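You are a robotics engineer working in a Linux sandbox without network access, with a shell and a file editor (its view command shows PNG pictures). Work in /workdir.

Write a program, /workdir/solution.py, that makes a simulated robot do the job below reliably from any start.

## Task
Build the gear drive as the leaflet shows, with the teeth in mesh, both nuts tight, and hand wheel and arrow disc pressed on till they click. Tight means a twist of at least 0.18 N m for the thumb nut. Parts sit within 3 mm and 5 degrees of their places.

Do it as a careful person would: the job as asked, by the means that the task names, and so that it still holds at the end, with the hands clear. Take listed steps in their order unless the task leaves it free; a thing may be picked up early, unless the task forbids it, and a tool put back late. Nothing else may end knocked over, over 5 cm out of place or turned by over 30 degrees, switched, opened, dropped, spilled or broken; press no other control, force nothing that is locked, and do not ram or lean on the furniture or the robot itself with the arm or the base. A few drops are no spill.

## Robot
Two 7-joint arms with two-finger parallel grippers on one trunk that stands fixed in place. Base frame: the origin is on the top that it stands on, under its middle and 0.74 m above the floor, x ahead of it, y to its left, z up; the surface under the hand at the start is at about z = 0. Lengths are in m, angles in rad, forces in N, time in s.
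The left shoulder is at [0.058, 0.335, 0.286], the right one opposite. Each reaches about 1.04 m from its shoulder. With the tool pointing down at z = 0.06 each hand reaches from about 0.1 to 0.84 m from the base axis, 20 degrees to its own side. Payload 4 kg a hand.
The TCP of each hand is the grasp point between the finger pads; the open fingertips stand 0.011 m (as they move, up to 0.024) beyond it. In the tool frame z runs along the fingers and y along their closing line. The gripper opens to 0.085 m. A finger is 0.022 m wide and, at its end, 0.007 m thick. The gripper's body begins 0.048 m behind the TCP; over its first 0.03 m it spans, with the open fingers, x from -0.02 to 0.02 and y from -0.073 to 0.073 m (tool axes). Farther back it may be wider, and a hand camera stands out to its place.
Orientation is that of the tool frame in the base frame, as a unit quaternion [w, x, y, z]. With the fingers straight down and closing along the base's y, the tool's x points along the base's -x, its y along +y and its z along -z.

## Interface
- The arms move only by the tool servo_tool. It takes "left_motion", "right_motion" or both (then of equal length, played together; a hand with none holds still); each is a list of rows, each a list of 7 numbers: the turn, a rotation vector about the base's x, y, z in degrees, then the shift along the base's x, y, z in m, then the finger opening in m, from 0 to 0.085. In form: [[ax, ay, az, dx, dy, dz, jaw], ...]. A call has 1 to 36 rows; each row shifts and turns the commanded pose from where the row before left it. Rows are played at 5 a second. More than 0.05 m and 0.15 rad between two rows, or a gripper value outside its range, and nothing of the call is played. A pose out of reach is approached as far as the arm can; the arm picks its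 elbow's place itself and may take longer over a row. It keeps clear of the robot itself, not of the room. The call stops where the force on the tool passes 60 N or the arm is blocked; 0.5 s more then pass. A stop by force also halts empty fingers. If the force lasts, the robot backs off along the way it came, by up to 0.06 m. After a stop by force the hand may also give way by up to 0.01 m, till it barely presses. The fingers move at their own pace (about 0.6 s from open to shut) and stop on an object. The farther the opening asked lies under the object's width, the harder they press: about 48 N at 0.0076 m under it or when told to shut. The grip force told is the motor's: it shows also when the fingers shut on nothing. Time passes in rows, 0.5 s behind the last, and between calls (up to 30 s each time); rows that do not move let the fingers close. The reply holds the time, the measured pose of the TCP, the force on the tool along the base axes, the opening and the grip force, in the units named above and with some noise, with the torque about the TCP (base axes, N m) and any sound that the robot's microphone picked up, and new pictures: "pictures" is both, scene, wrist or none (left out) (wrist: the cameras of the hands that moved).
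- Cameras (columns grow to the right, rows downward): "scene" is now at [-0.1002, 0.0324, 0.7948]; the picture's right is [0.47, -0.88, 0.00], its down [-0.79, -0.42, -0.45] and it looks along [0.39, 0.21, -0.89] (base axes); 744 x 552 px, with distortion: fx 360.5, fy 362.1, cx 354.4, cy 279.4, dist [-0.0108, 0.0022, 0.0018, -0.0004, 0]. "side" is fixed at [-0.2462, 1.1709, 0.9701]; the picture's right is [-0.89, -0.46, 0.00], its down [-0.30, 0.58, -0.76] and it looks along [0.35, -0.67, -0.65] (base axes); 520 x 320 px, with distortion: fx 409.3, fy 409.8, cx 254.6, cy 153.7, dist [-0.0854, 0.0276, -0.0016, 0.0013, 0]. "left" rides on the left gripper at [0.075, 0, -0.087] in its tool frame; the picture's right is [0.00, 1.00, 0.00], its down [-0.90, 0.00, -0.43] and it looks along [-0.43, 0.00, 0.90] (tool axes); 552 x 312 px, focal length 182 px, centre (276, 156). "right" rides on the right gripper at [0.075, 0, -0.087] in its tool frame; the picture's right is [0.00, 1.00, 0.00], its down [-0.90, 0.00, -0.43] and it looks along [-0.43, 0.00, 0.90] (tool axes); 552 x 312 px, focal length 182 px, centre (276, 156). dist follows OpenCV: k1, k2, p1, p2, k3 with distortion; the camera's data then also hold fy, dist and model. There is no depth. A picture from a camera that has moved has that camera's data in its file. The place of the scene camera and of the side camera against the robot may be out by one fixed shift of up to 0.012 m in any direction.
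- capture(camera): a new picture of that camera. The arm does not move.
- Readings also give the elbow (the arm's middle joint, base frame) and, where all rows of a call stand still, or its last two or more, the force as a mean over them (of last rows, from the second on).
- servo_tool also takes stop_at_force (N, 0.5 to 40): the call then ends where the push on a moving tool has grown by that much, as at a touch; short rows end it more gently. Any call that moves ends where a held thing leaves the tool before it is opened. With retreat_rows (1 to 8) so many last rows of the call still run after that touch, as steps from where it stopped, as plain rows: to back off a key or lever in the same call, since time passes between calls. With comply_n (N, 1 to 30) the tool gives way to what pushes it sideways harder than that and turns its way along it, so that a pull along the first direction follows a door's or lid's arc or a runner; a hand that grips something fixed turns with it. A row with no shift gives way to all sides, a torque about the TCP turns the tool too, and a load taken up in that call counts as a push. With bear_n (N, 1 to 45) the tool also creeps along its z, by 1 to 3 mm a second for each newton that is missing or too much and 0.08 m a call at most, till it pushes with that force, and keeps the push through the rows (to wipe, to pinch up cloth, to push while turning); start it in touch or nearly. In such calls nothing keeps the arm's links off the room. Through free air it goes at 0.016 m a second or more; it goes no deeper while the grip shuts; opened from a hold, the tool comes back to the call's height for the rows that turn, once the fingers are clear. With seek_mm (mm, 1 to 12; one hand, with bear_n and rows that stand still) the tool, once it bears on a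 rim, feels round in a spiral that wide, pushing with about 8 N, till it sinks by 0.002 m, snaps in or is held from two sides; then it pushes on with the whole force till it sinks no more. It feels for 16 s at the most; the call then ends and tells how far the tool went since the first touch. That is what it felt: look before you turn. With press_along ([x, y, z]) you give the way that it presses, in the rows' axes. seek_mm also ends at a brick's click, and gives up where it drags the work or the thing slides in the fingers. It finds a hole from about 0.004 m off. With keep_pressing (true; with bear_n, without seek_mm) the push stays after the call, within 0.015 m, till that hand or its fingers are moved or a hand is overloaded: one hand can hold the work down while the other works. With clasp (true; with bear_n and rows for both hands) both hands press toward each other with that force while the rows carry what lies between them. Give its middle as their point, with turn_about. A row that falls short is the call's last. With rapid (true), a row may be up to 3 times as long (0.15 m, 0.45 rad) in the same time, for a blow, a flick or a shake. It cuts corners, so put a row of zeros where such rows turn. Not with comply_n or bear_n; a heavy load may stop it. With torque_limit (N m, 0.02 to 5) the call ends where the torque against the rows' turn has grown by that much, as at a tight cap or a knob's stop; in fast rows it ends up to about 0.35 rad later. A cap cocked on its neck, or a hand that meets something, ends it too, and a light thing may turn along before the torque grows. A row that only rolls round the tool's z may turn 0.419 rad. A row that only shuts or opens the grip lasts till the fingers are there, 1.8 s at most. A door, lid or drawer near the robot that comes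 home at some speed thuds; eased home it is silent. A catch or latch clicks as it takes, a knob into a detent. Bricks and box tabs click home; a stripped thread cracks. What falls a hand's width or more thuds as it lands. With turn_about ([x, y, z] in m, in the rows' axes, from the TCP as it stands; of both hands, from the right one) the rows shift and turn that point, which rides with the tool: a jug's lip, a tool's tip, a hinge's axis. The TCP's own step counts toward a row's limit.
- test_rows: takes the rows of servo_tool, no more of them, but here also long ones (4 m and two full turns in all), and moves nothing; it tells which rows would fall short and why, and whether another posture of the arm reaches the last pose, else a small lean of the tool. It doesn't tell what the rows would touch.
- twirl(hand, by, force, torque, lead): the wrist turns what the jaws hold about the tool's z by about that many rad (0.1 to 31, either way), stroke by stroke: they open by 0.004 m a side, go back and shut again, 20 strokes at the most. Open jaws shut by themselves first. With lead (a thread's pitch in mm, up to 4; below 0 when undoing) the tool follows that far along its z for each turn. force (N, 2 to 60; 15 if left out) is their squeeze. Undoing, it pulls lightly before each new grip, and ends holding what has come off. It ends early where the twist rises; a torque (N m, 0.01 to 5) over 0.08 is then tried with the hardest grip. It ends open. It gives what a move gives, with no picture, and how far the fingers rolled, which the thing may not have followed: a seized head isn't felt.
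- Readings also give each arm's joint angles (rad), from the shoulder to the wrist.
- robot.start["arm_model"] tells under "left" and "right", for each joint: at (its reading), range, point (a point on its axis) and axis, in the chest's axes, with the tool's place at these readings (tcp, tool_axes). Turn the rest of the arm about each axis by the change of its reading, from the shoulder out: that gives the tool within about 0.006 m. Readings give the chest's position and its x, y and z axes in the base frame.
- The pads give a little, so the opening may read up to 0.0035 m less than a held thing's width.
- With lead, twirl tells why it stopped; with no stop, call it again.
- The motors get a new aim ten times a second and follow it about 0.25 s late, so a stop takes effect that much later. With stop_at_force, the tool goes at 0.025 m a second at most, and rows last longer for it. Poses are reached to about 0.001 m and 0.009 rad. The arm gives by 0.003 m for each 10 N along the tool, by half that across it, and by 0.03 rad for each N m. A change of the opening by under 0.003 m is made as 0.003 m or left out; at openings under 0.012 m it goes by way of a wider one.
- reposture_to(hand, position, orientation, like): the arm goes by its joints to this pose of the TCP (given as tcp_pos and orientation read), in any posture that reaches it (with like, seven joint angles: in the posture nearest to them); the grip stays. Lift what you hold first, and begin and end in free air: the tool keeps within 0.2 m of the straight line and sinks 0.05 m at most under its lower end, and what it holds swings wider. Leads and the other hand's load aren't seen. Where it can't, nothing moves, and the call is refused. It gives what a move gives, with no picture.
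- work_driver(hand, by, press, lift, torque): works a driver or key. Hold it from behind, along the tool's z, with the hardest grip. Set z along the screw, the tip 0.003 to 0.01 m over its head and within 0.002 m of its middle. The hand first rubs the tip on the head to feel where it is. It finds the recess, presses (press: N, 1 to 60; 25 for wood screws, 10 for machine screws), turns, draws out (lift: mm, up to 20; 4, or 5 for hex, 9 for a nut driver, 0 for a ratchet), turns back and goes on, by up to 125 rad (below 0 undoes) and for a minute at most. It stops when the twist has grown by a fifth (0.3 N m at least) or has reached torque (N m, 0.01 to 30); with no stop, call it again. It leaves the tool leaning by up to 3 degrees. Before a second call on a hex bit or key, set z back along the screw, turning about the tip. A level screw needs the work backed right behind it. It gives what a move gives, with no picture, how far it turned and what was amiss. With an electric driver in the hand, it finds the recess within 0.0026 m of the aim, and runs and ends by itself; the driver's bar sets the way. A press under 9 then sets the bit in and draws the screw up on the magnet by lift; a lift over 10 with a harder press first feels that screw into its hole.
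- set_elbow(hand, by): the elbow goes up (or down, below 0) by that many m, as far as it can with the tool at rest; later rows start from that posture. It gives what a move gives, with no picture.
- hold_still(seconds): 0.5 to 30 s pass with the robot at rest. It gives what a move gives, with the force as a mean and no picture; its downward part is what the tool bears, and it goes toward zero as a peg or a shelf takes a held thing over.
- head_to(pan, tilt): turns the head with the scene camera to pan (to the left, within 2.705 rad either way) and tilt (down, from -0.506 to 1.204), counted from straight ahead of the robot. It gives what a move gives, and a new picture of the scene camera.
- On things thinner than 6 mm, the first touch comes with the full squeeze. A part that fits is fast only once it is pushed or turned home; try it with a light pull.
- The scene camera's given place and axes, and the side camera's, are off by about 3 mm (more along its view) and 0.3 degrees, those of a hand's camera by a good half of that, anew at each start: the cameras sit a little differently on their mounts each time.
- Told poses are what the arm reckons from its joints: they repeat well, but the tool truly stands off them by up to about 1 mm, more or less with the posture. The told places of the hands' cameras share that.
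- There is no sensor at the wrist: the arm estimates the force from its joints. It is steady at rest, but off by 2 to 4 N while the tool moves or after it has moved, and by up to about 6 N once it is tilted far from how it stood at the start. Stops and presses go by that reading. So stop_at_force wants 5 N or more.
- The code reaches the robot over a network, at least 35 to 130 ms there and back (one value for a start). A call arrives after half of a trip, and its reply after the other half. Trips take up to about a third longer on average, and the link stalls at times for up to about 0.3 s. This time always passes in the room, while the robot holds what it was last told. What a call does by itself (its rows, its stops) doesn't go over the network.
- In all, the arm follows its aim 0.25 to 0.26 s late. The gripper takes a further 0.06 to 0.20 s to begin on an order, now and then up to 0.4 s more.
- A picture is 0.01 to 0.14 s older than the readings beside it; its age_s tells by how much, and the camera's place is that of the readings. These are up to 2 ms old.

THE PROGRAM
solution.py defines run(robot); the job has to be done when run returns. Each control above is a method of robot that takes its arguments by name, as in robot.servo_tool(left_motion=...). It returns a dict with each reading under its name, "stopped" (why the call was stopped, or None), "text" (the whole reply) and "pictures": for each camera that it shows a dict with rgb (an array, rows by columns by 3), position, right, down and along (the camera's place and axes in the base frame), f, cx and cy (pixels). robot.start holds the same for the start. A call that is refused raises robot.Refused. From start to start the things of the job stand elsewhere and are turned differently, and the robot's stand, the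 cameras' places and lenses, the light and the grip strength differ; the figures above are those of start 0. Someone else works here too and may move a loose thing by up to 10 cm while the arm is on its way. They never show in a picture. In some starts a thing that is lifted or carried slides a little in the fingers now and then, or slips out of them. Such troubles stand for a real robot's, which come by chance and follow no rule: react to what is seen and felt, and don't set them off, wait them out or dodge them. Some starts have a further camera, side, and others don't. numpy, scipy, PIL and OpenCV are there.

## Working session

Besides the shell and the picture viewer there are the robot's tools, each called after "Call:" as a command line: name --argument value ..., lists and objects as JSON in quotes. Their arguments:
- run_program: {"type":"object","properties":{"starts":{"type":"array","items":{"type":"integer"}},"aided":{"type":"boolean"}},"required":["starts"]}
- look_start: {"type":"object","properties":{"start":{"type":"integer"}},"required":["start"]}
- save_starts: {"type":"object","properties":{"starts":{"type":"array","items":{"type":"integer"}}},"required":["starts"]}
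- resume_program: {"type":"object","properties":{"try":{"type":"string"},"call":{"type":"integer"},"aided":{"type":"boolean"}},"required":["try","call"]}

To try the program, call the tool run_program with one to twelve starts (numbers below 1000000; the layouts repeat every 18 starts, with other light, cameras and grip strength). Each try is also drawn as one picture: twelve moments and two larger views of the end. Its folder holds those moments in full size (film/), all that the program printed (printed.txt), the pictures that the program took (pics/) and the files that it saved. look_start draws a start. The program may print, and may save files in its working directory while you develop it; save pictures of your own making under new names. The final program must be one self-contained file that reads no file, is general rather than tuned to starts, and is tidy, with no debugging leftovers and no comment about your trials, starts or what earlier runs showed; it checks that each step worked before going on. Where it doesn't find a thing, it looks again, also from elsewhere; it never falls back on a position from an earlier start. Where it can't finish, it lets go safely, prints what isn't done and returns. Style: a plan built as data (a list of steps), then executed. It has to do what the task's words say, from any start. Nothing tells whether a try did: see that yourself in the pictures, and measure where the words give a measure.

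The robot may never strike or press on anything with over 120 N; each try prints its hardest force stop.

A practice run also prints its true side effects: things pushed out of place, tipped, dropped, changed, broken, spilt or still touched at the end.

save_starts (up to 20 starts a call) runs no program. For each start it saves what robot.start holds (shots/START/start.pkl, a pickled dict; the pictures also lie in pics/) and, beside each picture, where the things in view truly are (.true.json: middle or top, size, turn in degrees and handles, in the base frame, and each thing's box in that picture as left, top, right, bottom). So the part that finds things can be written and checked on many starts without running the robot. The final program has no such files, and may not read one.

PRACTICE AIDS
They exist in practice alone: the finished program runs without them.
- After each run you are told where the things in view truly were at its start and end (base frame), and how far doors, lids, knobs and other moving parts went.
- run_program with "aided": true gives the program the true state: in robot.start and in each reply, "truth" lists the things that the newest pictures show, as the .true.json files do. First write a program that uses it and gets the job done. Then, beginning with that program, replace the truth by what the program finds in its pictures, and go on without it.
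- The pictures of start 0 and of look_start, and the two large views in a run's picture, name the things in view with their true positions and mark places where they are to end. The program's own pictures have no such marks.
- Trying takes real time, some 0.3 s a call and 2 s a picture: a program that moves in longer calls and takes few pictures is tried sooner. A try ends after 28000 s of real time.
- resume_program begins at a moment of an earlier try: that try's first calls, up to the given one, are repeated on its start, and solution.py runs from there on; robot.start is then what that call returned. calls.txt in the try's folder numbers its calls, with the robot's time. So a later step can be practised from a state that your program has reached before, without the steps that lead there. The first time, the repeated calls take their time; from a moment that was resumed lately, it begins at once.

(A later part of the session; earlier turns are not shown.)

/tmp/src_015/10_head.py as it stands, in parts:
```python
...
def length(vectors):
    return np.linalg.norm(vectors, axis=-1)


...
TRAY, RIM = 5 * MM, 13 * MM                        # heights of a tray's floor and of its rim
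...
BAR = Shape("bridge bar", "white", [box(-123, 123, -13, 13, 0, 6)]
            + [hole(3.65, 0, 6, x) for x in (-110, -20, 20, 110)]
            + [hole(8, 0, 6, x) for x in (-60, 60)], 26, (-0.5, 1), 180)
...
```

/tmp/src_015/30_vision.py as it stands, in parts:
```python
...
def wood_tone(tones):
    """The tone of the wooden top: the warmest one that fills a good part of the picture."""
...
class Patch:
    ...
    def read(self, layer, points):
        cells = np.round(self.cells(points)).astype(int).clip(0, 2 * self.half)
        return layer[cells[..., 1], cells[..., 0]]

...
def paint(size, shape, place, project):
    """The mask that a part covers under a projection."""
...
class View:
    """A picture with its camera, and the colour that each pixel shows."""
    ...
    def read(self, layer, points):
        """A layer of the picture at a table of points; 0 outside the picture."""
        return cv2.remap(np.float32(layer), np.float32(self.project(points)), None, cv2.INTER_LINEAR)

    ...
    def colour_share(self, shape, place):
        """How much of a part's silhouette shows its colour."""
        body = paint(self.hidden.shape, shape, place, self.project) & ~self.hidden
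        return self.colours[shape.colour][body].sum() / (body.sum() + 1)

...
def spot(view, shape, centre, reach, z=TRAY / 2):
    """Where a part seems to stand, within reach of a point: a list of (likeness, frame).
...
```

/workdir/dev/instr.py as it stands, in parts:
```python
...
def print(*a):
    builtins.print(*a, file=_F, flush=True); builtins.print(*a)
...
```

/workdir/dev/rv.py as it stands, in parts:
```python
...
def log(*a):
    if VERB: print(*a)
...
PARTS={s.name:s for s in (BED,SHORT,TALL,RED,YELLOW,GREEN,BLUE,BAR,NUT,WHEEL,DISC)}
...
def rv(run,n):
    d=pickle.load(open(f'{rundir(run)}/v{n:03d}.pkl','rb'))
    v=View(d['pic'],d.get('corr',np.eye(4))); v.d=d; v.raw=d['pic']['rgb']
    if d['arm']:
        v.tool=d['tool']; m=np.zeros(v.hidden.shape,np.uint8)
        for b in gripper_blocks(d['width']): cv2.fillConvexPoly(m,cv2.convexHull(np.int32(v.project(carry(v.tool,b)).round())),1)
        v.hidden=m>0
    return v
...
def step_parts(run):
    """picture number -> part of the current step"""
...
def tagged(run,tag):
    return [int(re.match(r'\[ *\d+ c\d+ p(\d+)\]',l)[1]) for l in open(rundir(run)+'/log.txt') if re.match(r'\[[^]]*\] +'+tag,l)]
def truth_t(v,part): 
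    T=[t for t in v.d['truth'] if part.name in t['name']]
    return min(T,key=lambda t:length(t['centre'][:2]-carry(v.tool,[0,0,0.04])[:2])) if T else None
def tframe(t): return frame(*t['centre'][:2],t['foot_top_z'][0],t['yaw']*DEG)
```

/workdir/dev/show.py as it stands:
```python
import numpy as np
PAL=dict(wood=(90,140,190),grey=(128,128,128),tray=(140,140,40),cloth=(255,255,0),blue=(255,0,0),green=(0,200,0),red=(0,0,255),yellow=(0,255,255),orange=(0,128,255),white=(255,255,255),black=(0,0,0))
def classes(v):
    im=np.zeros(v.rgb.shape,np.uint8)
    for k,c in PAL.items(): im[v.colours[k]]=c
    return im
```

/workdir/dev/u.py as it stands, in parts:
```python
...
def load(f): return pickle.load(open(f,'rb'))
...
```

View /workdir/tmp/a.png

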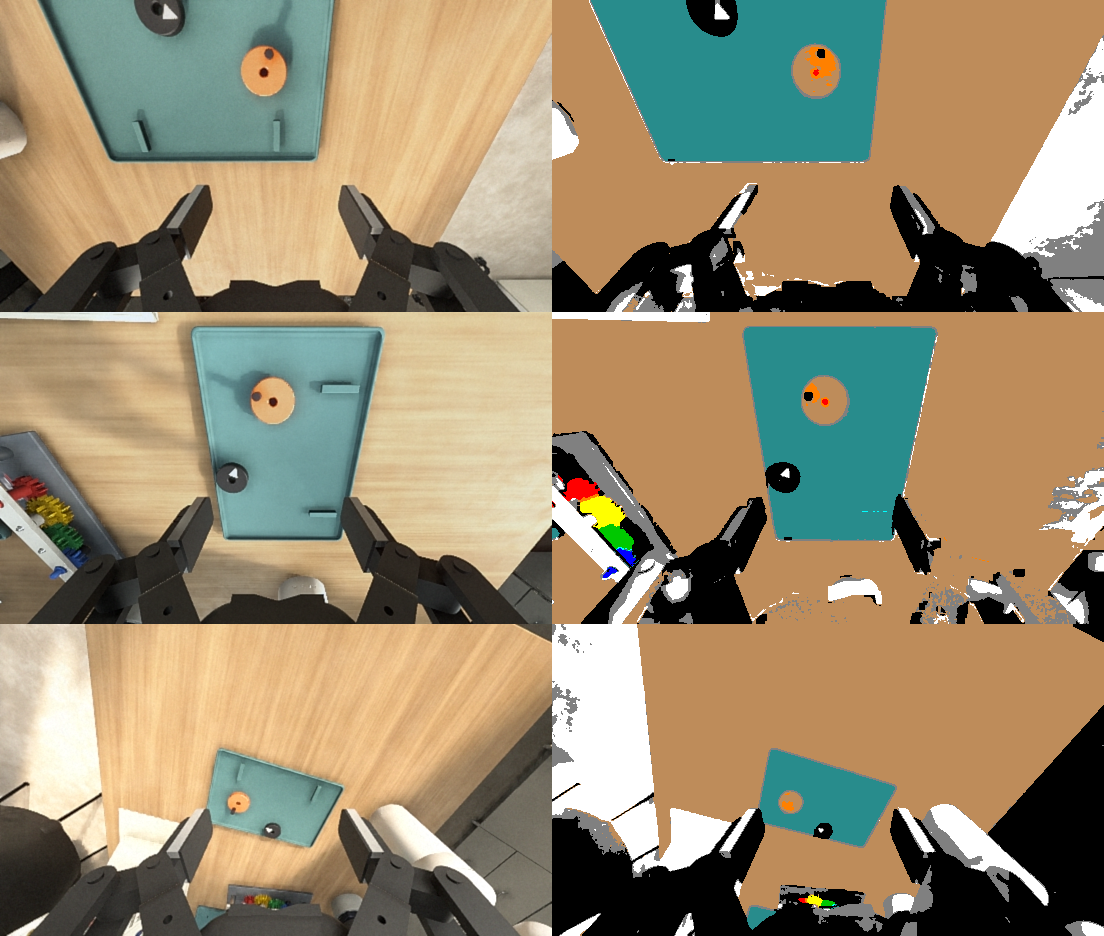

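```bash
cd /workdir && ls -d runs/01[0-5]* | wc -l && cat > tmp/b.py <<'E'
exec(open('/workdir/dev/rv.py').read())
import os,sys
from multiprocessing import Pool
def one(run):
    out=[]
    try: parts=step_parts(run); ns=tagged(run,'near')
    except Exception as e: return out
    for n in ns:
        try: v=rv(run,n)
        except Exception: continue
        part=parts[n]; t=truth_t(v,part)
        if t is None: continue
        pl=tframe(t)
        if length(pl[:2,3]-v.eye[:2])>0.15: continue
        body=paint(v.hidden.shape,part,pl,v.project)&~v.hidden
        if body.sum()<20: continue
        light=np.log(v.rgb+10); tone=np.dstack([light[...,0]-light[...,1],light[...,2]-light[...,1],light.mean(2)]); w=wood_tone(tone[::3,::3].reshape(-1,3))
        hits=spot(v,part,pl[:2,3],0.012, RIM if part is BAR and pl[2,3]>0.008 else TRAY/2)
        out.append((part.name,run,n,max([h[0] for h in hits],default=0),v.colour_share(part,pl),np.median(tone[body],0)-w,w,pl[2,3]))
    return out
if __name__=='__main__':
    runs=sorted(r for r in os.listdir('/workdir/runs') if r[:3]>='010' and os.path.exists(f'/workdir/runs/{r}/v001.pkl'))
    R=[x for o in Pool(2).map(one,runs) for x in o]
    pickle.dump(R,open('/workdir/tmp/near.pkl','wb'))
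    for name in PARTS:
        X=sorted([r for r in R if r[0]==name],key=lambda r:r[3])
        if not X: continue
        print(name,len(X),'median',round(X[len(X)//2][3],2))
        for r in X[:6]: print('   ',r[1],r[2],f'{r[3]:.2f} {r[4]:.2f}',r[5],r[6],round(r[7],3))
E
time python tmp/b.py
```

```text
51
short spacer 125 median 0.86
    013_start35 9 0.69 0.68 [-0.19  0.22  0.52] [ 0.32 -0.34  4.53] 0.0
    014_start22 35 0.69 0.68 [-0.17  0.21  0.28] [ 0.23 -0.25  4.78] 0.0
    014_start22 42 0.70 0.68 [-0.17  0.2   0.29] [ 0.23 -0.24  4.83] 0.0
    015_start40 9 0.75 0.71 [-0.18  0.22  0.43] [ 0.21 -0.28  4.86] 0.005
    012_start13 9 0.76 0.80 [-0.18  0.22  0.44] [ 0.23 -0.32  4.82] 0.0
    012_start4 9 0.77 0.77 [-0.18  0.22  0.41] [ 0.2  -0.28  4.96] 0.005
tall spacer 51 median 0.91
    015_start15 17 0.86 0.87 [-0.14  0.26 -0.81] [ 0.27 -0.36  4.91] 0.0
    013_start20 14 0.86 0.87 [-0.14  0.21 -0.61] [ 0.22 -0.32  4.49] 0.0
    015_start37 14 0.87 0.91 [-0.17  0.23 -0.55] [ 0.17 -0.27  4.76] 0.0
    015_start41 14 0.87 0.91 [-0.13  0.25 -0.74] [ 0.27 -0.34  4.77] 0.0
    014_start23 17 0.88 0.93 [-0.14  0.24 -0.7 ] [ 0.17 -0.24  4.87] 0.0
    012_start5 19 0.88 0.84 [-0.15  0.25 -0.71] [ 0.16 -0.22  5.01] 0.0
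red pinion 50 median 0.96
    013_start34 28 0.86 0.97 [ 0.84  0.12 -0.53] [ 0.27 -0.33  4.88] 0.0
    013_start24 19 0.86 0.98 [ 0.87  0.18 -0.48] [ 0.22 -0.3   4.8 ] 0.005
    012_start8 19 0.86 0.93 [ 0.81  0.17 -0.53] [ 0.19 -0.23  4.85] 0.005
    015_start16 28 0.86 0.98 [ 0.91  0.11 -0.52] [ 0.21 -0.28  4.87] 0.0
    013_start34 19 0.86 0.97 [ 0.81  0.18 -0.42] [ 0.25 -0.31  4.69] 0.005
    014_start44 19 0.86 0.97 [ 0.91  0.16 -0.47] [ 0.24 -0.3   4.9 ] 0.005
yellow double gear 46 median 0.96
    012_start6 24 0.87 0.98 [-0.06 -0.77  0.01] [ 0.23 -0.31  4.98] 0.005
    012_start8 24 0.89 0.98 [-0.02 -1.02 -0.07] [ 0.19 -0.23  4.88] 0.005
    015_start42 24 0.89 0.98 [-0.01 -1.06 -0.15] [ 0.2  -0.24  5.05] 0.005
    013_start26 24 0.89 0.98 [-0.01 -1.   -0.03] [ 0.17 -0.21  4.93] 0.005
    013_start24 24 0.89 0.98 [-0.01 -0.95 -0.14] [ 0.22 -0.29  4.94] 0.005
    014_start44 24 0.90 0.98 [-0.03 -0.9  -0.08] [ 0.24 -0.3   4.74] 0.005
green double gear 46 median 0.94
    014_start44 34 0.85 0.99 [-0.98 -0.3  -0.42] [ 0.24 -0.3   4.81] 0.005
    015_start16 43 0.86 1.00 [-0.99 -0.3  -0.45] [ 0.17 -0.26  4.97] 0.005
    012_start6 34 0.86 1.00 [-0.98 -0.3  -0.36] [ 0.24 -0.32  4.9 ] 0.005
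    013_start34 43 0.86 1.00 [-0.9  -0.26 -0.44] [ 0.24 -0.3   4.85] 0.005
    015_start42 34 0.87 0.99 [-0.93 -0.28 -0.46] [ 0.2  -0.24  5.06] 0.005
    013_start26 34 0.87 0.99 [-0.91 -0.27 -0.38] [ 0.17 -0.21  4.98] 0.005
blue gear 47 median 0.98
    014_start44 39 0.88 0.98 [-0.71  0.85 -0.23] [ 0.24 -0.3   4.85] 0.005
    015_start16 48 0.89 0.99 [-0.75  0.85 -0.2 ] [ 0.18 -0.26  4.93] 0.005
    013_start24 39 0.90 0.98 [-0.69  0.84 -0.28] [ 0.22 -0.29  4.99] 0.005
    013_start34 48 0.90 0.98 [-0.66  0.83 -0.22] [ 0.24 -0.31  4.82] 0.005
    012_start6 39 0.90 0.99 [-0.72  0.83 -0.19] [ 0.23 -0.31  4.81] 0.005
    015_start42 39 0.91 0.97 [-0.67  0.82 -0.27] [ 0.2  -0.24  5.02] 0.005
bridge bar 46 median 0.92
    014_start22 57 0.87 0.88 [-0.18  0.22  0.52] [ 0.22 -0.25  4.98] 0.013
    015_start40 53 0.87 0.91 [-0.17  0.23  0.59] [ 0.21 -0.28  4.9 ] 0.0
    012_start8 44 0.88 0.89 [-0.17  0.21  0.42] [ 0.18 -0.23  5.06] 0.013
    012_start13 58 0.88 0.92 [-0.21  0.24  0.48] [ 0.22 -0.32  5.05] 0.013
    015_start16 53 0.89 0.93 [-0.2   0.25  0.38] [ 0.17 -0.25  5.12] 0.013
    013_start26 44 0.89 0.91 [-0.15  0.21  0.4 ] [ 0.15 -0.21  5.17] 0.013
thumb nut 101 median 0.95
    014_start29 61 0.00 0.00 [-0.04  0.11 -0.35] [ 0.11 -0.14  4.86] 0.0
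    015_start39 61 0.69 0.70 [-0.16  0.24 -0.57] [ 0.15 -0.26  5.13] -0.003
    015_start17 61 0.85 0.85 [-0.13  0.23 -0.88] [ 0.18 -0.26  5.07] 0.0
    013_start31 76 0.87 0.89 [-0.14  0.24 -0.92] [ 0.18 -0.25  5.05] 0.0
    014_start49 61 0.88 0.91 [-0.15  0.23 -0.97] [ 0.19 -0.24  5.07] 0.0
    015_start37 61 0.89 0.89 [-0.16  0.23 -0.7 ] [ 0.16 -0.27  4.85] 0.0
hand wheel 51 median 0.91
    014_start29 72 0.00 0.27 [-0.03 -0.35  0.74] [ 0.09 -0.11  4.62] 0.005
    015_start39 79 0.00 0.12 [ 0.06 -0.07  0.07] [ 0.15 -0.26  5.14] 0.005
    015_start39 91 0.00 0.12 [ 0.05 -0.06  0.07] [ 0.15 -0.26  5.12] 0.005
    015_start39 103 0.00 0.11 [ 0.05 -0.06  0.08] [ 0.15 -0.26  5.17] 0.005
    015_start39 115 0.00 0.13 [ 0.05 -0.06  0.08] [ 0.15 -0.26  5.15] 0.005
    015_start39 127 0.00 0.12 [ 0.05 -0.06  0.08] [ 0.15 -0.26  5.16] 0.005
arrow disc 47 median 0.89
    013_start24 75 0.86 0.86 [-0.18  0.29 -0.79] [ 0.22 -0.3   4.82] 0.005
    015_start40 78 0.87 0.86 [-0.18  0.28 -0.77] [ 0.17 -0.25  4.91] 0.005
    012_start0 77 0.87 0.87 [-0.18  0.29 -0.71] [ 0.19 -0.3   4.99] 0.005
    012_start9 82 0.87 0.82 [-0.17  0.28 -0.59] [ 0.22 -0.35  5.07] 0.005
    015_start17 74 0.88 0.86 [-0.18  0.27 -0.81] [ 0.18 -0.26  5.11] 0.005
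    014_start49 76 0.88 0.87 [-0.18  0.28 -0.87] [ 0.19 -0.24  5.02] 0.005
real	0m44.070s
user	1m16.771s
sys	0m2.827s
```

```bash
cd /workdir && echo ---16; awk '/== mount the arrow/{c++} c>=1' runs/015_start16/log.txt | cut -c1-220; echo ---40;  awk '/== mount the bridge/{c=1} /== mount the thumb/{c=0} c' runs/015_start40/log.txt | cut -c1-200; echo ---41; grep -E "bed|calibrated|==" runs/015_start41/log.txt | tail -22 | cut -c1-160; echo ---42; awk '/== mount the thumb nut at -110/{c=1} /== tighten/{c=0} c' runs/015_start42/log.txt | cut -c1-170
```

```text
---16
[  886 c494 p77] == mount the arrow disc at +60 mm
[  886 c494 p77]    hits 0.6 [(0.89, 172, 89), (0.47, -78, 21), (0.35, -42, -39), (0.31, -13, 30), (-0.16, 1000, 626)]
[  891 c496 p77]    at right [211.6  34.7 140.3] [306.   0.] cost 0.15 room 0.035
[  891 c497 p78]    near [(0.87, 171, 84, 2)]
[  891 c497 p78]    resting level 0.005 flat 0.85 free 0.86 lean 1.0 [-0.   0.1 -0. ]
[  894 c499 p78]    at right [171.7  85.1  64.1] [-49.9   0. ] cost 0.01 room 0.035
[  894 c500 p79]    again [-0.7 -0. ] share 0.74
[  894 c500 p79]    resting level 0.005 flat 0.76 free 0.78 lean 1.6 [ 0.1 -0.2 -0.3]
[  894 c500 p79]    vs truth [ 0.7  0.2 -0.7] spin -0.6 lean 0/0 foot 0.005
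[  898 c503 p80]    grip [-0.1  0.  24.7] [ 0.3 -0.1 24.3] w 0.0419 share 0.63
[  902 c506 p80]    at right [346.2 195.4  95.3] [-59.3  -0. ] cost 0.06 room 0.035
[  902 c507 p81]    grip check [-0.  -0.  -0.1] 0.2 w 0.0419 share 0.55 slid [ 0.1 -0.  -0.3] 0.55
[  902 c507 p81]    vs truth [ 0.4  0.1 -0.3] spin -1.3 lean 0/0 foot 0.071
[  902 c507 p81]    bed check [-0.1  0.2] -0.09 share 0.58
[  906 c509 p81]    lowered gap -0.6 [-0.1  0.4]
[  908 c512 p82]    inspect [ 0.1  0.5 -0.4] 0.6 share 0.68 0.81
[  908 c512 p82]    vs truth [ 0.5  0.8 -0.1] spin -0.7 lean 0/0 foot 0.053
[  908 c512 p82] == press the arrow disc at +60 mm
[  910 c514 p82]    at right [346.  195.6  95.5] [-61.4   0. ] cost 0.01 room 0.035
[  912 c515 p82]    pressed 25 2.3 [0.4, -1.1, 2.0] {'None'}
[  915 c516 p82]    heard snap
[  915 c516 p82]    pressed 40 0.6 [-4.7, -12.1, 37.3] {'snap', 'None'}
press the arrow disc at +60 mm: the right arm was stopped on its way (stopped in row 4 (right hand): the held thing left the tool; the commanded pose is now the measured one)
[  916 c517 p82] == press the arrow disc at +60 mm
[  917 c519 p82]    at right [346.  195.6  95.5] [-61.4   0. ] cost 0.00 room 0.035
[  920 c520 p82]    pressed 25 1.0 [-0.6, -0.7, 3.0] {'snap', 'None'}
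[  921 c522 p83]    inspect [0.4 0.5 0.3] 0.7 share 0.71 0.82
[  921 c522 p83]    vs truth [0.7 0.4 0.4] spin -0.7 lean 0/0 foot 0.052
[  931 c525 p83]    unwinding right [-0.466, 0.288, 1.002, 1.681, -0.255, 1.309, 0.29]
The gear drive is built.
[  934 c526 p83] real 1564 s, cpu 83 s
---40
[  309 c182 p49] == mount the bridge bar at +0 mm
[  309 c182 p49]    hits 0.6 [(0.91, 344, -246), (0.8, 354, -252), (0.65, 507, -12), (0.64, 519, -15), (0.46, 507, 177)]
[  334 c184 p49]    at left [ 345.2 -178.5  150.3] [90.  0.] cost 0.29 room 0.035
[  334 c185 p50]    near [(0.93, 344, -246, 13)]
[  334 c185 p50]    resting level 0.013000000000000001 flat 0.75 free 0.76 lean 0.9 [0.  0.1 0.2]
[  340 c187 p50]    at left [ 344.3 -246.2   71.8] [180.   0.] cost 0.24 room 0.035
[  340 c188 p51]    again [-0.   0.2] share 0.74
[  340 c188 p51]    resting level 0.013000000000000001 flat 0.75 free 0.75 lean 0.3 [-0.1  0.   0.2]
[  340 c188 p51]    vs truth [-0.7 -0.   0.3] spin 0.0 lean 0/0 foot 0.013
[  344 c191 p52]    grip [-0.3  0.  23.8] [-0.   0.1 24.1] w 0.026 share 0.73
[  348 c194 p52]    heard thud
mount the bridge bar at +0 mm: the left arm was stopped on its way (stopped in row 6 (left hand): the held thing left the tool; the commanded pose is now the measured one)
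[  348 c194 p52] == mount the bridge bar at +0 mm
[  360 c198 p52]    at right [341.4  28.1 137.5] [86.7  0. ] cost 0.82 room 0.035
[  360 c199 p53]    near [(0.89, 361, -27, 0)]
[  360 c199 p53]    resting level 0.0 flat 0.90 free 0.90 lean 0.5 [ 0.1  0.  -0. ]
[  366 c201 p53]    at right [373.5 -31.3  58. ] [159.2   0. ] cost 0.30 room 0.035
[  366 c202 p54]    again [-0.1 -0.3] share 0.79
[  366 c202 p54]    resting level 0.0 flat 0.85 free 0.85 lean 0.2 [-0. -0. -0.]
[  366 c202 p54]    vs truth [-0.4 -0.8 -0.7] spin 0.3 lean 0/180 foot 0.0
[  370 c205 p55]    grip [-15.4   0.   24.4] [-15.6  -0.1  24.1] w 0.026 share 0.81
[  374 c208 p55]    at right [296.3 100.6  95.1] [142.3   0. ] cost 0.05 room 0.035
[  374 c209 p56]    grip check [-0.  0.  0.] 0.0 w 0.026 share 0.82 slid [-0.   0.   0.1] 0.82
[  374 c209 p56]    vs truth [-0.4 -0.3 -1. ] spin 0.0 lean 1/180 foot 0.071
[  374 c209 p56]    bed check [0.1 0.3] 0.00 share 0.69
[  378 c211 p56]    lowered gap 0.5 [0.9 0.1]
[  380 c214 p57]    inspect [-0.6 -0.1 -0.9] -0.0 share 0.78 0.92
[  380 c214 p57]    vs truth [-0.3 -1.  -0.9] spin 0.1 lean 0/180 foot 0.043
---41
[  298 c168 p47]    bed check [ 0.  -0.2] -0.17 share 0.65
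[  304 c173 p48] == mount the thumb nut at -110 mm
[  318 c178 p49]    bed [262.6  45.8  -0.6] -169.6740220175735 0.5761091841791527 [np.float32(1.3817002), np.float32(-0.28374836)]
[  335 c191 p53]    calibrated left [ 0.9  1.6 -0.1] [-0.  0.  0.] share 0.52
[  360 c204 p57]    bed check [1.3 0.4] 0.06 share 0.45
[  366 c209 p58] == tighten the thumb nut at -110 mm
[  370 c212 p59]    bed check [-0.8  0.6] -0.02 share 0.51
[  485 c265 p60] == mount the thumb nut at +110 mm
[  502 c278 p64]    bed check [-0.3 -1. ] -0.02 share 0.48
[  508 c283 p65] == tighten the thumb nut at +110 mm
[  510 c286 p66]    bed check [-0.2 -0.5] -0.03 share 0.41
[  645 c355 p67] == mount the hand wheel at -60 mm
[  666 c368 p71]    bed check [-0.5  0.1] -0.23 share 0.25
mount the hand wheel at -60 mm: the bed has moved
[  666 c368 p71] == mount the hand wheel at -60 mm
[  688 c380 p73]    bed [263.5  45.2   0.5] -169.86630023724504 0.750915269580323 [np.float32(1.4598904), np.float32(-0.3736207)]
[  704 c392 p77]    calibrated right [ 1.1 -0.6  0.5] [-0. -0.  0.] share 0.65
[  722 c405 p81]    bed check [-0.  -0.2] -0.03 share 0.72
[  727 c410 p82] == press the hand wheel at -60 mm
[  735 c416 p83] == mount the arrow disc at +60 mm
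[  758 c429 p87]    bed check [0.7 0. ] -0.11 share 0.60
[  764 c434 p88] == press the arrow disc at +60 mm
---42
[  269 c168 p48] == mount the thumb nut at -110 mm
[  269 c168 p48]    hits 0.6 [(0.91, 98, 256), (0.85, 470, 509), (0.77, 147, 179), (0.45, -84, 21), (0.34, -14, 23)]
[  290 c173 p48]    at right [356.6 278.5 133.3] [108.4   0. ] cost 0.00 room 0.035
[  290 c174 p49]    bed [366.7 247.9   0.1] 18.44169466099111 0.5861198935552174 [np.float32(1.3940732), np.float32(-0.60923004)]
[  294 c176 p49]    at right [311.  229.3 120. ] [108.6   0. ] cost 0.00 room 0.035
[  296 c179 p50]    at right [424.9 267.3 120. ] [108.6   0. ] cost 0.00 room 0.035
[  303 c182 p51]    at right [422.5 266.5 120. ] [288.6   0. ] cost 0.47 room 0.035
[  305 c185 p52]    at right [308.6 228.6 120. ] [288.6   0. ] cost 0.00 room 0.035
[  305 c186 p53]    calibrated right [0.2 0.2 0.3] [-0.  -0.   0.1] share 0.53
[  305 c186 p53]    vs truth [ 1.6  1.4 -0.5] spin 0.3 lean 0/0 foot 0.0
[  310 c188 p53]    at right [113.5 208.  120. ] [288. -25.] cost 1.33 room 0.035
[  310 c189 p54]    near [(0.99, 140, 181, 2), (0.86, 93, 258, 2)]
[  310 c189 p54]    resting level 0.0 flat 0.69 free 0.85 lean 8.5 [-1.4  0.9 -0.7]
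[  317 c191 p54]    at right [106.3 239.2  60.3] [126.  30.] cost 1.42 room 0.035
[  317 c192 p55]    again [ 0.7 -1.1] share 0.69
[  317 c192 p55]    resting level 0.0 flat 0.66 free 0.71 lean 6.7 [-1.2  0.7  0.2]
[  317 c192 p55]    vs truth [ 0.5  2.  -1.4] spin 0.0 lean 0/0 foot 0.0
[  321 c195 p56]    grip [ 9.4  0.  28.7] [ 9.3  0.1 28.6] w 0.0258 share 0.39
[  326 c198 p56]    at right [267.9 216.  100.5] [198.4  29.8] cost 0.19 room 0.035
[  326 c199 p57]    grip check [-0.1  0.2 -0. ] 0.0 w 0.0258 share 0.45 slid [-0.1  0.1 -0.2] 0.42
[  326 c199 p57]    vs truth [-0.4  1.1 -1.7] spin 0.0 lean 0/1 foot 0.071
[  326 c199 p57]    bed check [0.3 0.3] 0.14 share 0.67
[  330 c201 p57]    lowered gap 4.9 [-0.4  0.2]
[  331 c202 p57]    lowered gap 4.9 [-0.3  0.2]
[  332 c204 p58]    grip check [-0.1  0.1 -0. ] 0.0 w 0.0258 share 0.46 slid [-0.1  0.  -0.2] 0.44
[  332 c204 p58]    vs truth [-0.3  0.9 -1.2] spin -0.0 lean 0/0 foot 0.072
[  332 c204 p58]    bed check [-0.1  0.2] 0.14 share 0.71
[  335 c206 p58]    lowered gap 4.1 [-1.5 -0.1]
[  336 c207 p58]    lowered gap 4.0 [-1.5 -0.1]
[  337 c209 p59]    grip check [ 0.1  0.  -0. ] 0.0 w 0.0258 share 0.48 slid [-0.1  0.  -0.1] 0.47
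[  337 c209 p59]    vs truth [-1.2  0.8 -1.3] spin -0.0 lean 0/0 foot 0.072
[  337 c209 p59]    bed check [-0.  0.] 0.07 share 0.64
[  340 c211 p59]    lowered gap 5.1 [1.6 0.1]
[  342 c212 p59]    lowered gap 5.1 [1.6 0.2]
[  342 c214 p60]    grip check [-0.1  0.1 -0. ] 0.0 w 0.0258 share 0.46 slid [-0.1  0.  -0.1] 0.45
[  342 c214 p60]    vs truth [-0.6  1.1 -2.1] spin -0.0 lean 0/0 foot 0.072
[  342 c214 p60]    bed check [-0.1  0.2] 0.04 share 0.75
[  346 c216 p60]    lowered gap 5.2 [ 0.6 -1. ]
[  347 c217 p60]    lowered gap 5.2 [ 0.6 -0.9]
[  348 c219 p61]    grip check [-0. -0. -0.] 0.0 w 0.0258 share 0.45 slid [-0.  -0.  -0.1] 0.44
[  348 c219 p61]    vs truth [-1.4  0.6 -1.2] spin 0.0 lean 0/1 foot 0.072
[  348 c219 p61]    bed check [-0.3  0.2] 0.08 share 0.66
[  351 c221 p61]    lowered gap 4.9 [-0.3  1.4]
[  352 c222 p61]    lowered gap 4.9 [-0.3  1.4]
mount the thumb nut at -110 mm: the thumb nut does not go down
[  353 c223 p61] == mount the thumb nut at -110 mm
[  357 c226 p61]    at right [231.  348.4  64.3] [162.1  29.8] cost -0.16 room 0.035
[  367 c232 p62]    at right [203.  286.3 137.3] [252.   0.] cost 0.37 room 0.035
[  367 c233 p63]    near [(0.89, 228, 351, 2), (0.87, 226, 350, 2)]
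[  367 c233 p63]    resting level 0.0 flat 0.84 free 0.90 lean 6.1 [-1.1 -0.3 -2. ]
[  369 c235 p63]    at right [226.9 350.9  62.6] [252.   0.] cost 0.00 room 0.035
[  369 c236 p64]    again [0.1 0.2] share 0.72
[  369 c236 p64]    resting level 0.0 flat 0.78 free 0.80 lean 3.4 [ 0.   0.5 -0.1]
[  369 c236 p64]    vs truth [ 0.9  0.9 -1. ] spin -0.0 lean 0/0 foot 0.0
[  374 c239 p65]    grip [-0.6  0.  27.8] [-0.9  0.2 27.8] w 0.0258 share 0.61
[  378 c242 p65]    at right [262.7 214.4  98.8] [198.5  -0.2] cost 0.14 room 0.035
[  378 c243 p66]    grip check [-0.3  0.1 -0.1] 0.0 w 0.0258 share 0.63 slid [-0.1  0.  -0.4] 0.64
[  378 c243 p66]    vs truth [ 0.6  1.4 -0.6] spin 0.0 lean 0/0 foot 0.071
[  378 c243 p66]    bed check [-0.3  0.2] -0.06 share 0.63
[  382 c245 p66]    lowered gap 5.0 [0.  0.1]
[  383 c246 p66]    lowered gap 4.9 [-0.1  0.1]
[  384 c248 p67]    grip check [-0.2 -0.1 -0. ] 0.0 w 0.0258 share 0.62 slid [-0.1 -0.  -0.2] 0.62
[  384 c248 p67]    vs truth [ 0.6  1.5 -1. ] spin -0.0 lean 0/0 foot 0.071
[  384 c248 p67]    bed check [-0.2  0.2] -0.11 share 0.60
[  387 c250 p67]    lowered gap 4.2 [-1.3  0. ]
[  388 c251 p67]    lowered gap -0.0 [-1.  -0.1]
[  391 c254 p68]    inspect [-0.4 -0.  -0.2] 0.0 share 0.77 0.87
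[  391 c254 p68]    vs truth [1.5 1.5 0.3] spin -0.0 lean 0/0 foot 0.055
```

```bash
cd /workdir && cat > tmp/a.py <<'E'
exec(open('/workdir/dev/rv.py').read())
from show import classes
ims=[]
for r,n in (('014_start29',61),('014_start29',72),('015_start39',61),('015_start41',71)):
    v=rv(r,n); ims.append(np.hstack([v.raw[...,::-1],classes(v)]))
cv2.imwrite('/workdir/tmp/a.png',np.vstack(ims))
R=pickle.load(open('/workdir/tmp/near.pkl','rb'))
for r in sorted([r for r in R if r[0]=='hand wheel'],key=lambda r:r[5][0]-r[5][1])[:22]: print('   ',r[1],r[2],f'{r[3]:.2f} {r[4]:.2f}',r[5],r[6],round(r[7],3))
E
python tmp/a.py; for r in runs/01[345]*; do awk -v r=$r '/==/{s=$0; sub(/.*== /,"",s); n=0} /grip check/{n++; if(n==2) print r, s}' $r/log.txt; done
```

```text
    015_start39 103 0.00 0.11 [ 0.05 -0.06  0.08] [ 0.15 -0.26  5.17] 0.005
    015_start39 139 0.00 0.11 [ 0.05 -0.06  0.08] [ 0.15 -0.26  5.17] 0.005
    015_start39 163 0.00 0.11 [ 0.05 -0.06  0.08] [ 0.15 -0.26  5.14] 0.005
    015_start39 91 0.00 0.12 [ 0.05 -0.06  0.07] [ 0.15 -0.26  5.12] 0.005
    015_start39 127 0.00 0.12 [ 0.05 -0.06  0.08] [ 0.15 -0.26  5.16] 0.005
    015_start39 115 0.00 0.13 [ 0.05 -0.06  0.08] [ 0.15 -0.26  5.15] 0.005
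    015_start39 151 0.00 0.12 [ 0.06 -0.06  0.07] [ 0.15 -0.26  5.2 ] 0.005
    015_start39 79 0.00 0.12 [ 0.06 -0.07  0.07] [ 0.15 -0.26  5.14] 0.005
    015_start39 75 0.30 0.31 [ 0.13 -0.14 -0.08] [ 0.19 -0.31  5.19] 0.005
    014_start23 74 0.55 0.54 [ 0.13 -0.16 -0.03] [ 0.21 -0.27  5.16] 0.005
    014_start29 72 0.00 0.27 [-0.03 -0.35  0.74] [ 0.09 -0.11  4.62] 0.005
    012_start9 76 0.87 0.86 [ 0.23 -0.25 -0.  ] [ 0.2  -0.33  5.06] 0.005
    012_start1 71 0.89 0.86 [ 0.22 -0.3  -0.1 ] [ 0.24 -0.29  5.14] 0.005
    014_start18 74 0.92 0.87 [ 0.13 -0.4  -0.15] [ 0.22 -0.3   5.24] 0.005
    014_start19 68 0.90 0.88 [ 0.24 -0.3  -0.13] [ 0.21 -0.29  5.05] 0.005
    012_start4 71 0.90 0.89 [ 0.28 -0.34 -0.12] [ 0.21 -0.27  5.11] 0.005
    012_start6 70 0.90 0.89 [ 0.29 -0.36  0.08] [ 0.22 -0.3   4.83] 0.005
    013_start21 76 0.89 0.86 [ 0.23 -0.46 -0.27] [ 0.24 -0.31  5.24] 0.005
    014_start28 69 0.91 0.89 [ 0.34 -0.43 -0.1 ] [ 0.2  -0.31  4.99] 0.005
    015_start41 68 0.93 0.92 [ 0.33 -0.44 -0.15] [ 0.15 -0.26  5.12] 0.005
    012_start5 127 0.93 0.90 [ 0.34 -0.47 -0.17] [ 0.2  -0.24  5.09] 0.005
    014_start51 71 0.90 0.88 [ 0.34 -0.5  -0.1 ] [ 0.17 -0.26  5.06] 0.005
runs/013_start27 mount the short spacer at +20 mm
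runs/013_start35 mount the thumb nut at -110 mm
runs/013_start35 mount the thumb nut at +110 mm
runs/014_start18 mount the thumb nut at +110 mm
runs/014_start49 mount the thumb nut at +110 mm
runs/014_start53 mount the thumb nut at +110 mm
runs/015_start39 mount the thumb nut at +110 mm
runs/015_start42 mount the thumb nut at -110 mm
runs/015_start42 mount the thumb nut at -110 mm
runs/015_start42 mount the thumb nut at +110 mm
```

View /workdir/tmp/a.png

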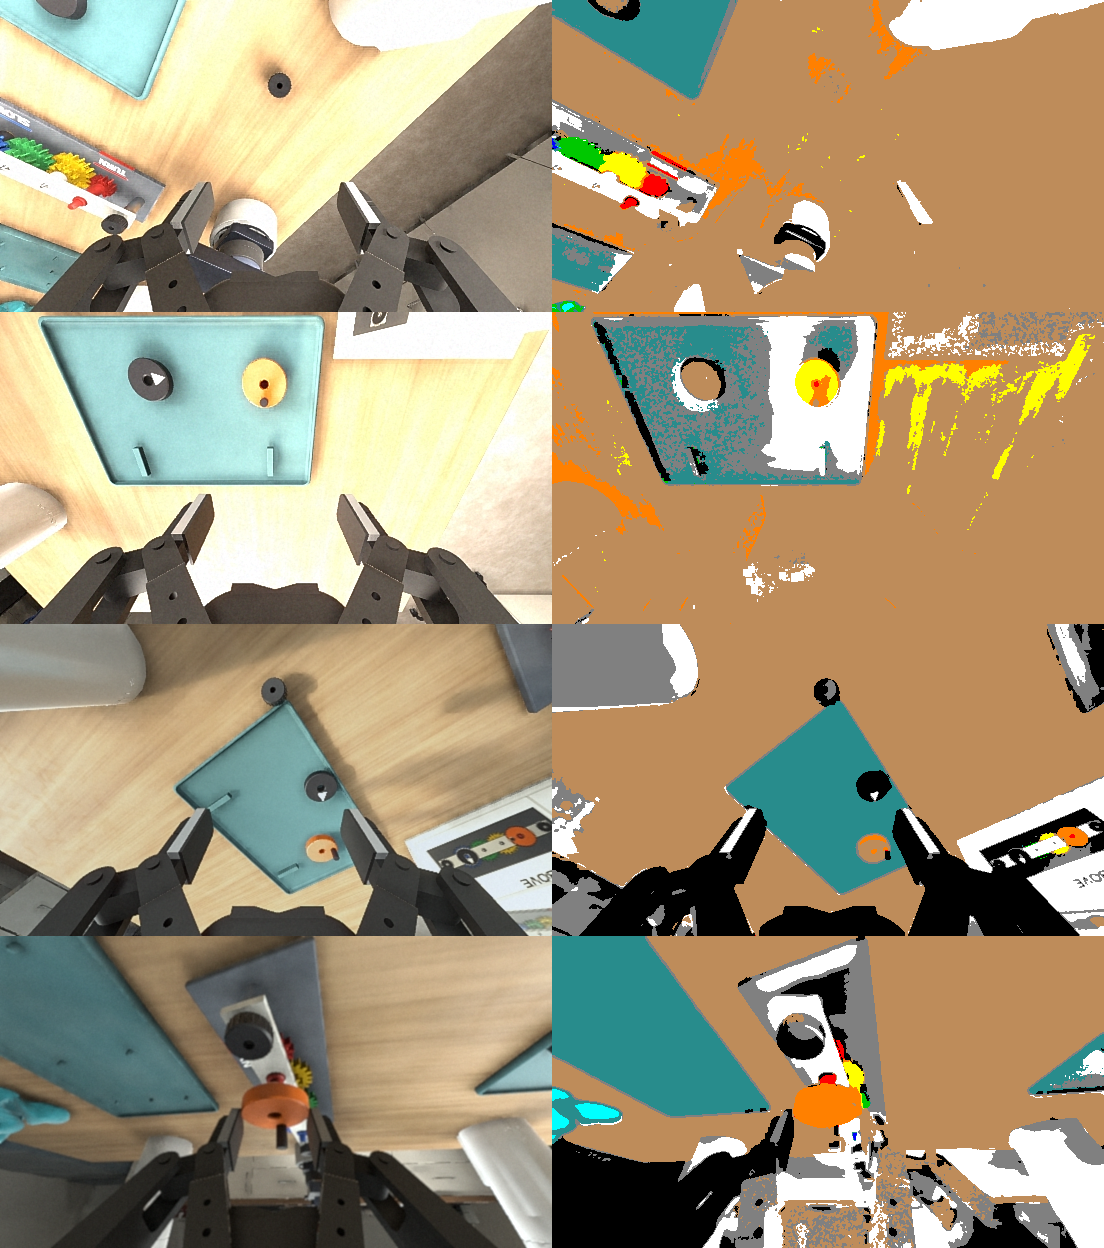

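Call:
save_starts --starts '[100,101,102,103,104,105,106,107,108,109,110,111,112,113,114,115,116,117,118,119]'

```text
shots/100: start.pkl, pics/000_scene.true.json, pics/000_right.true.json, pics/000_left.true.json, pics/000_side.true.json
shots/101: start.pkl, pics/000_scene.true.json, pics/000_right.true.json, pics/000_left.true.json, pics/000_side.true.json
shots/102: start.pkl, pics/000_scene.true.json, pics/000_right.true.json, pics/000_left.true.json, pics/000_side.true.json
shots/103: start.pkl, pics/000_scene.true.json, pics/000_right.true.json, pics/000_left.true.json, pics/000_side.true.json
shots/104: start.pkl, pics/000_scene.true.json, pics/000_right.true.json, pics/000_left.true.json, pics/000_side.true.json
shots/105: start.pkl, pics/000_scene.true.json, pics/000_right.true.json, pics/000_left.true.json, pics/000_side.true.json
shots/106: start.pkl, pics/000_scene.true.json, pics/000_right.true.json, pics/000_left.true.json, pics/000_side.true.json
shots/107: start.pkl, pics/000_scene.true.json, pics/000_right.true.json, pics/000_left.true.json, pics/000_side.true.json
shots/108: start.pkl, pics/000_scene.true.json, pics/000_right.true.json, pics/000_left.true.json, pics/000_side.true.json
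shots/109: start.pkl, pics/000_scene.true.json, pics/000_right.true.json, pics/000_left.true.json, pics/000_side.true.json
shots/110: start.pkl, pics/000_scene.true.json, pics/000_right.true.json, pics/000_left.true.json, pics/000_side.true.json
shots/111: start.pkl, pics/000_scene.true.json, pics/000_right.true.json, pics/000_left.true.json, pics/000_side.true.json
shots/112: start.pkl, pics/000_scene.true.json, pics/000_right.true.json, pics/000_left.true.json, pics/000_side.true.json
shots/113: start.pkl, pics/000_scene.true.json, pics/000_right.true.json, pics/000_left.true.json, pics/000_side.true.json
shots/114: start.pkl, pics/000_scene.true.json, pics/000_right.true.json, pics/000_left.true.json, pics/000_side.true.json
shots/115: start.pkl, pics/000_scene.true.json, pics/000_right.true.json, pics/000_left.true.json, pics/000_side.true.json
shots/116: start.pkl, pics/000_scene.true.json, pics/000_right.true.json, pics/000_left.true.json, pics/000_side.true.json
shots/117: start.pkl, pics/000_scene.true.json, pics/000_right.true.json, pics/000_left.true.json, pics/000_side.true.json
shots/118: start.pkl, pics/000_scene.true.json, pics/000_right.true.json, pics/000_left.true.json, pics/000_side.true.json
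shots/119: start.pkl, pics/000_scene.true.json, pics/000_right.true.json, pics/000_left.true.json, pics/000_side.true.json
```

Call:
save_starts --starts '[120,121,122,123,124,125,126,127,128,129,130,131,132,133,134,135,136,137,138,139]'

```text
shots/120: start.pkl, pics/000_scene.true.json, pics/000_right.true.json, pics/000_left.true.json, pics/000_side.true.json
shots/121: start.pkl, pics/000_scene.true.json, pics/000_right.true.json, pics/000_left.true.json, pics/000_side.true.json
shots/122: start.pkl, pics/000_scene.true.json, pics/000_right.true.json, pics/000_left.true.json, pics/000_side.true.json
shots/123: start.pkl, pics/000_scene.true.json, pics/000_right.true.json, pics/000_left.true.json, pics/000_side.true.json
shots/124: start.pkl, pics/000_scene.true.json, pics/000_right.true.json, pics/000_left.true.json, pics/000_side.true.json
shots/125: start.pkl, pics/000_scene.true.json, pics/000_right.true.json, pics/000_left.true.json, pics/000_side.true.json
shots/126: start.pkl, pics/000_scene.true.json, pics/000_right.true.json, pics/000_left.true.json, pics/000_side.true.json
shots/127: start.pkl, pics/000_scene.true.json, pics/000_right.true.json, pics/000_left.true.json, pics/000_side.true.json
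shots/128: start.pkl, pics/000_scene.true.json, pics/000_right.true.json, pics/000_left.true.json, pics/000_side.true.json
shots/129: start.pkl, pics/000_scene.true.json, pics/000_right.true.json, pics/000_left.true.json, pics/000_side.true.json
shots/130: start.pkl, pics/000_scene.true.json, pics/000_right.true.json, pics/000_left.true.json, pics/000_side.true.json
shots/131: start.pkl, pics/000_scene.true.json, pics/000_right.true.json, pics/000_left.true.json, pics/000_side.true.json
shots/132: start.pkl, pics/000_scene.true.json, pics/000_right.true.json, pics/000_left.true.json, pics/000_side.true.json
shots/133: start.pkl, pics/000_scene.true.json, pics/000_right.true.json, pics/000_left.true.json, pics/000_side.true.json
shots/134: start.pkl, pics/000_scene.true.json, pics/000_right.true.json, pics/000_left.true.json, pics/000_side.true.json
shots/135: start.pkl, pics/000_scene.true.json, pics/000_right.true.json, pics/000_left.true.json, pics/000_side.true.json
shots/136: start.pkl, pics/000_scene.true.json, pics/000_right.true.json, pics/000_left.true.json, pics/000_side.true.json
shots/137: start.pkl, pics/000_scene.true.json, pics/000_right.true.json, pics/000_left.true.json, pics/000_side.true.json
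shots/138: start.pkl, pics/000_scene.true.json, pics/000_right.true.json, pics/000_left.true.json, pics/000_side.true.json
shots/139: start.pkl, pics/000_scene.true.json, pics/000_right.true.json, pics/000_left.true.json, pics/000_side.true.json
```

Call:
save_starts --starts '[140,141,142,143,144,145,146,147,148,149,150,151,152,153,154,155,156,157,158,159]'

```text
shots/140: start.pkl, pics/000_scene.true.json, pics/000_right.true.json, pics/000_left.true.json, pics/000_side.true.json
shots/141: start.pkl, pics/000_scene.true.json, pics/000_right.true.json, pics/000_left.true.json, pics/000_side.true.json
shots/142: start.pkl, pics/000_scene.true.json, pics/000_right.true.json, pics/000_left.true.json, pics/000_side.true.json
shots/143: start.pkl, pics/000_scene.true.json, pics/000_right.true.json, pics/000_left.true.json, pics/000_side.true.json
shots/144: start.pkl, pics/000_scene.true.json, pics/000_right.true.json, pics/000_left.true.json, pics/000_side.true.json
shots/145: start.pkl, pics/000_scene.true.json, pics/000_right.true.json, pics/000_left.true.json, pics/000_side.true.json
shots/146: start.pkl, pics/000_scene.true.json, pics/000_right.true.json, pics/000_left.true.json, pics/000_side.true.json
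shots/147: start.pkl, pics/000_scene.true.json, pics/000_right.true.json, pics/000_left.true.json, pics/000_side.true.json
shots/148: start.pkl, pics/000_scene.true.json, pics/000_right.true.json, pics/000_left.true.json, pics/000_side.true.json
shots/149: start.pkl, pics/000_scene.true.json, pics/000_right.true.json, pics/000_left.true.json, pics/000_side.true.json
shots/150: start.pkl, pics/000_scene.true.json, pics/000_right.true.json, pics/000_left.true.json, pics/000_side.true.json
shots/151: start.pkl, pics/000_scene.true.json, pics/000_right.true.json, pics/000_left.true.json, pics/000_side.true.json
shots/152: start.pkl, pics/000_scene.true.json, pics/000_right.true.json, pics/000_left.true.json, pics/000_side.true.json
shots/153: start.pkl, pics/000_scene.true.json, pics/000_right.true.json, pics/000_left.true.json, pics/000_side.true.json
shots/154: start.pkl, pics/000_scene.true.json, pics/000_right.true.json, pics/000_left.true.json, pics/000_side.true.json
shots/155: start.pkl, pics/000_scene.true.json, pics/000_right.true.json, pics/000_left.true.json, pics/000_side.true.json
shots/156: start.pkl, pics/000_scene.true.json, pics/000_right.true.json, pics/000_left.true.json, pics/000_side.true.json
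shots/157: start.pkl, pics/000_scene.true.json, pics/000_right.true.json, pics/000_left.true.json, pics/000_side.true.json
shots/158: start.pkl, pics/000_scene.true.json, pics/000_right.true.json, pics/000_left.true.json, pics/000_side.true.json
shots/159: start.pkl, pics/000_scene.true.json, pics/000_right.true.json, pics/000_left.true.json, pics/000_side.true.json
```

```bash
cd /workdir && head -c 700 shots/100/pics/000_scene.true.json; echo; cat > tmp/c.py <<'E'
exec(open('/workdir/dev/rv.py').read())
from show import classes
import os
rows=[]
for s in sorted(map(int,os.listdir('shots'))):
    st=pickle.load(open(f'shots/{s}/start.pkl','rb'))
    for c in ('scene','left','right'):
        p=st['pictures'][c]; rgb=p['rgb']
        rows.append(((rgb.max(2)>=250).mean(),rgb.mean(),s,c,p))
rows.sort(key=lambda r:-r[0])
print([(round(r[0],2),r[2],r[3]) for r in rows[:30]])
print([(round(r[1]),r[2],r[3]) for r in sorted(rows,key=lambda r:r[1])[:10]])
sel=[r for r in rows if r[3]=='scene'][:4]+[r for r in rows if r[3]!='scene'][:6]
ims=[cv2.resize(np.hstack([r[4]['rgb'][...,::-1],classes(View(r[4]))]),(760,250),interpolation=cv2.INTER_AREA) for r in sel]
cv2.imwrite('tmp/a.png',np.vstack([np.hstack(ims[i:i+2]) for i in range(0,10,2)]))
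E
python tmp/c.py
```

```text
{"time_s": 0.0, "things": [{"name": "gear drive bed", "centre": [0.283, 0.049, 0.031], "size": [0.26, 0.09, 0.061], "yaw": 159.0, "tilt": 0, "foot_top_z": [0.0, 0.061], "box": [288, 207, 364, 317]}, {"name": "red pinion", "centre": [0.415, 0.28, 0.03], "size": [0.034, 0.034, 0.049], "yaw": -90.0, "tilt": 0, "foot_top_z": [0.005, 0.054], "box": [225, 202, 240, 221]}, {"name": "yellow double gear", "centre": [0.33, 0.2, 0.015], "size": [0.054, 0.054, 0.019], "yaw": -90.0, "tilt": 0, "foot_top_z": [0.005, 0.024], "box": [251, 232, 275, 254]}, {"name": "green double gear", "centre": [0.325, 0.282, 0.015], "size": [0.054, 0.054, 0.019], "yaw": -90.0, "tilt": 0, "foot_top_z": [0.005, 0.024], "box"
[(np.float64(0.47), 121, 'right'), (np.float64(0.27), 9, 'right'), (np.float64(0.19), 7, 'left'), (np.float64(0.16), 152, 'right'), (np.float64(0.16), 10, 'right'), (np.float64(0.16), 110, 'scene'), (np.float64(0.15), 159, 'left'), (np.float64(0.14), 7, 'right'), (np.float64(0.14), 13, 'left'), (np.float64(0.13), 104, 'scene'), (np.float64(0.13), 103, 'left'), (np.float64(0.13), 142, 'right'), (np.float64(0.13), 138, 'left'), (np.float64(0.13), 143, 'scene'), (np.float64(0.12), 122, 'left'), (np.float64(0.11), 4, 'scene'), (np.float64(0.11), 132, 'right'), (np.float64(0.11), 100, 'right'), (np.float64(0.1), 108, 'left'), (np.float64(0.1), 117, 'scene'), (np.float64(0.1), 145, 'right'), (np.float64(0.1), 148, 'scene'), (np.float64(0.1), 113, 'scene'), (np.float64(0.1), 1, 'scene'), (np.float64(0.1), 143, 'right'), (np.float64(0.1), 143, 'left'), (np.float64(0.1), 2, 'left'), (np.float64(0.09), 123, 'scene'), (np.float64(0.09), 157, 'scene'), (np.float64(0.09), 158, 'right')]
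[(91, 147, 'left'), (93, 125, 'left'), (93, 132, 'scene'), (96, 133, 'scene'), (96, 15, 'left'), (97, 152, 'left'), (97, 11, 'left'), (99, 120, 'left'), (99, 119, 'left'), (100, 140, 'right')]
```

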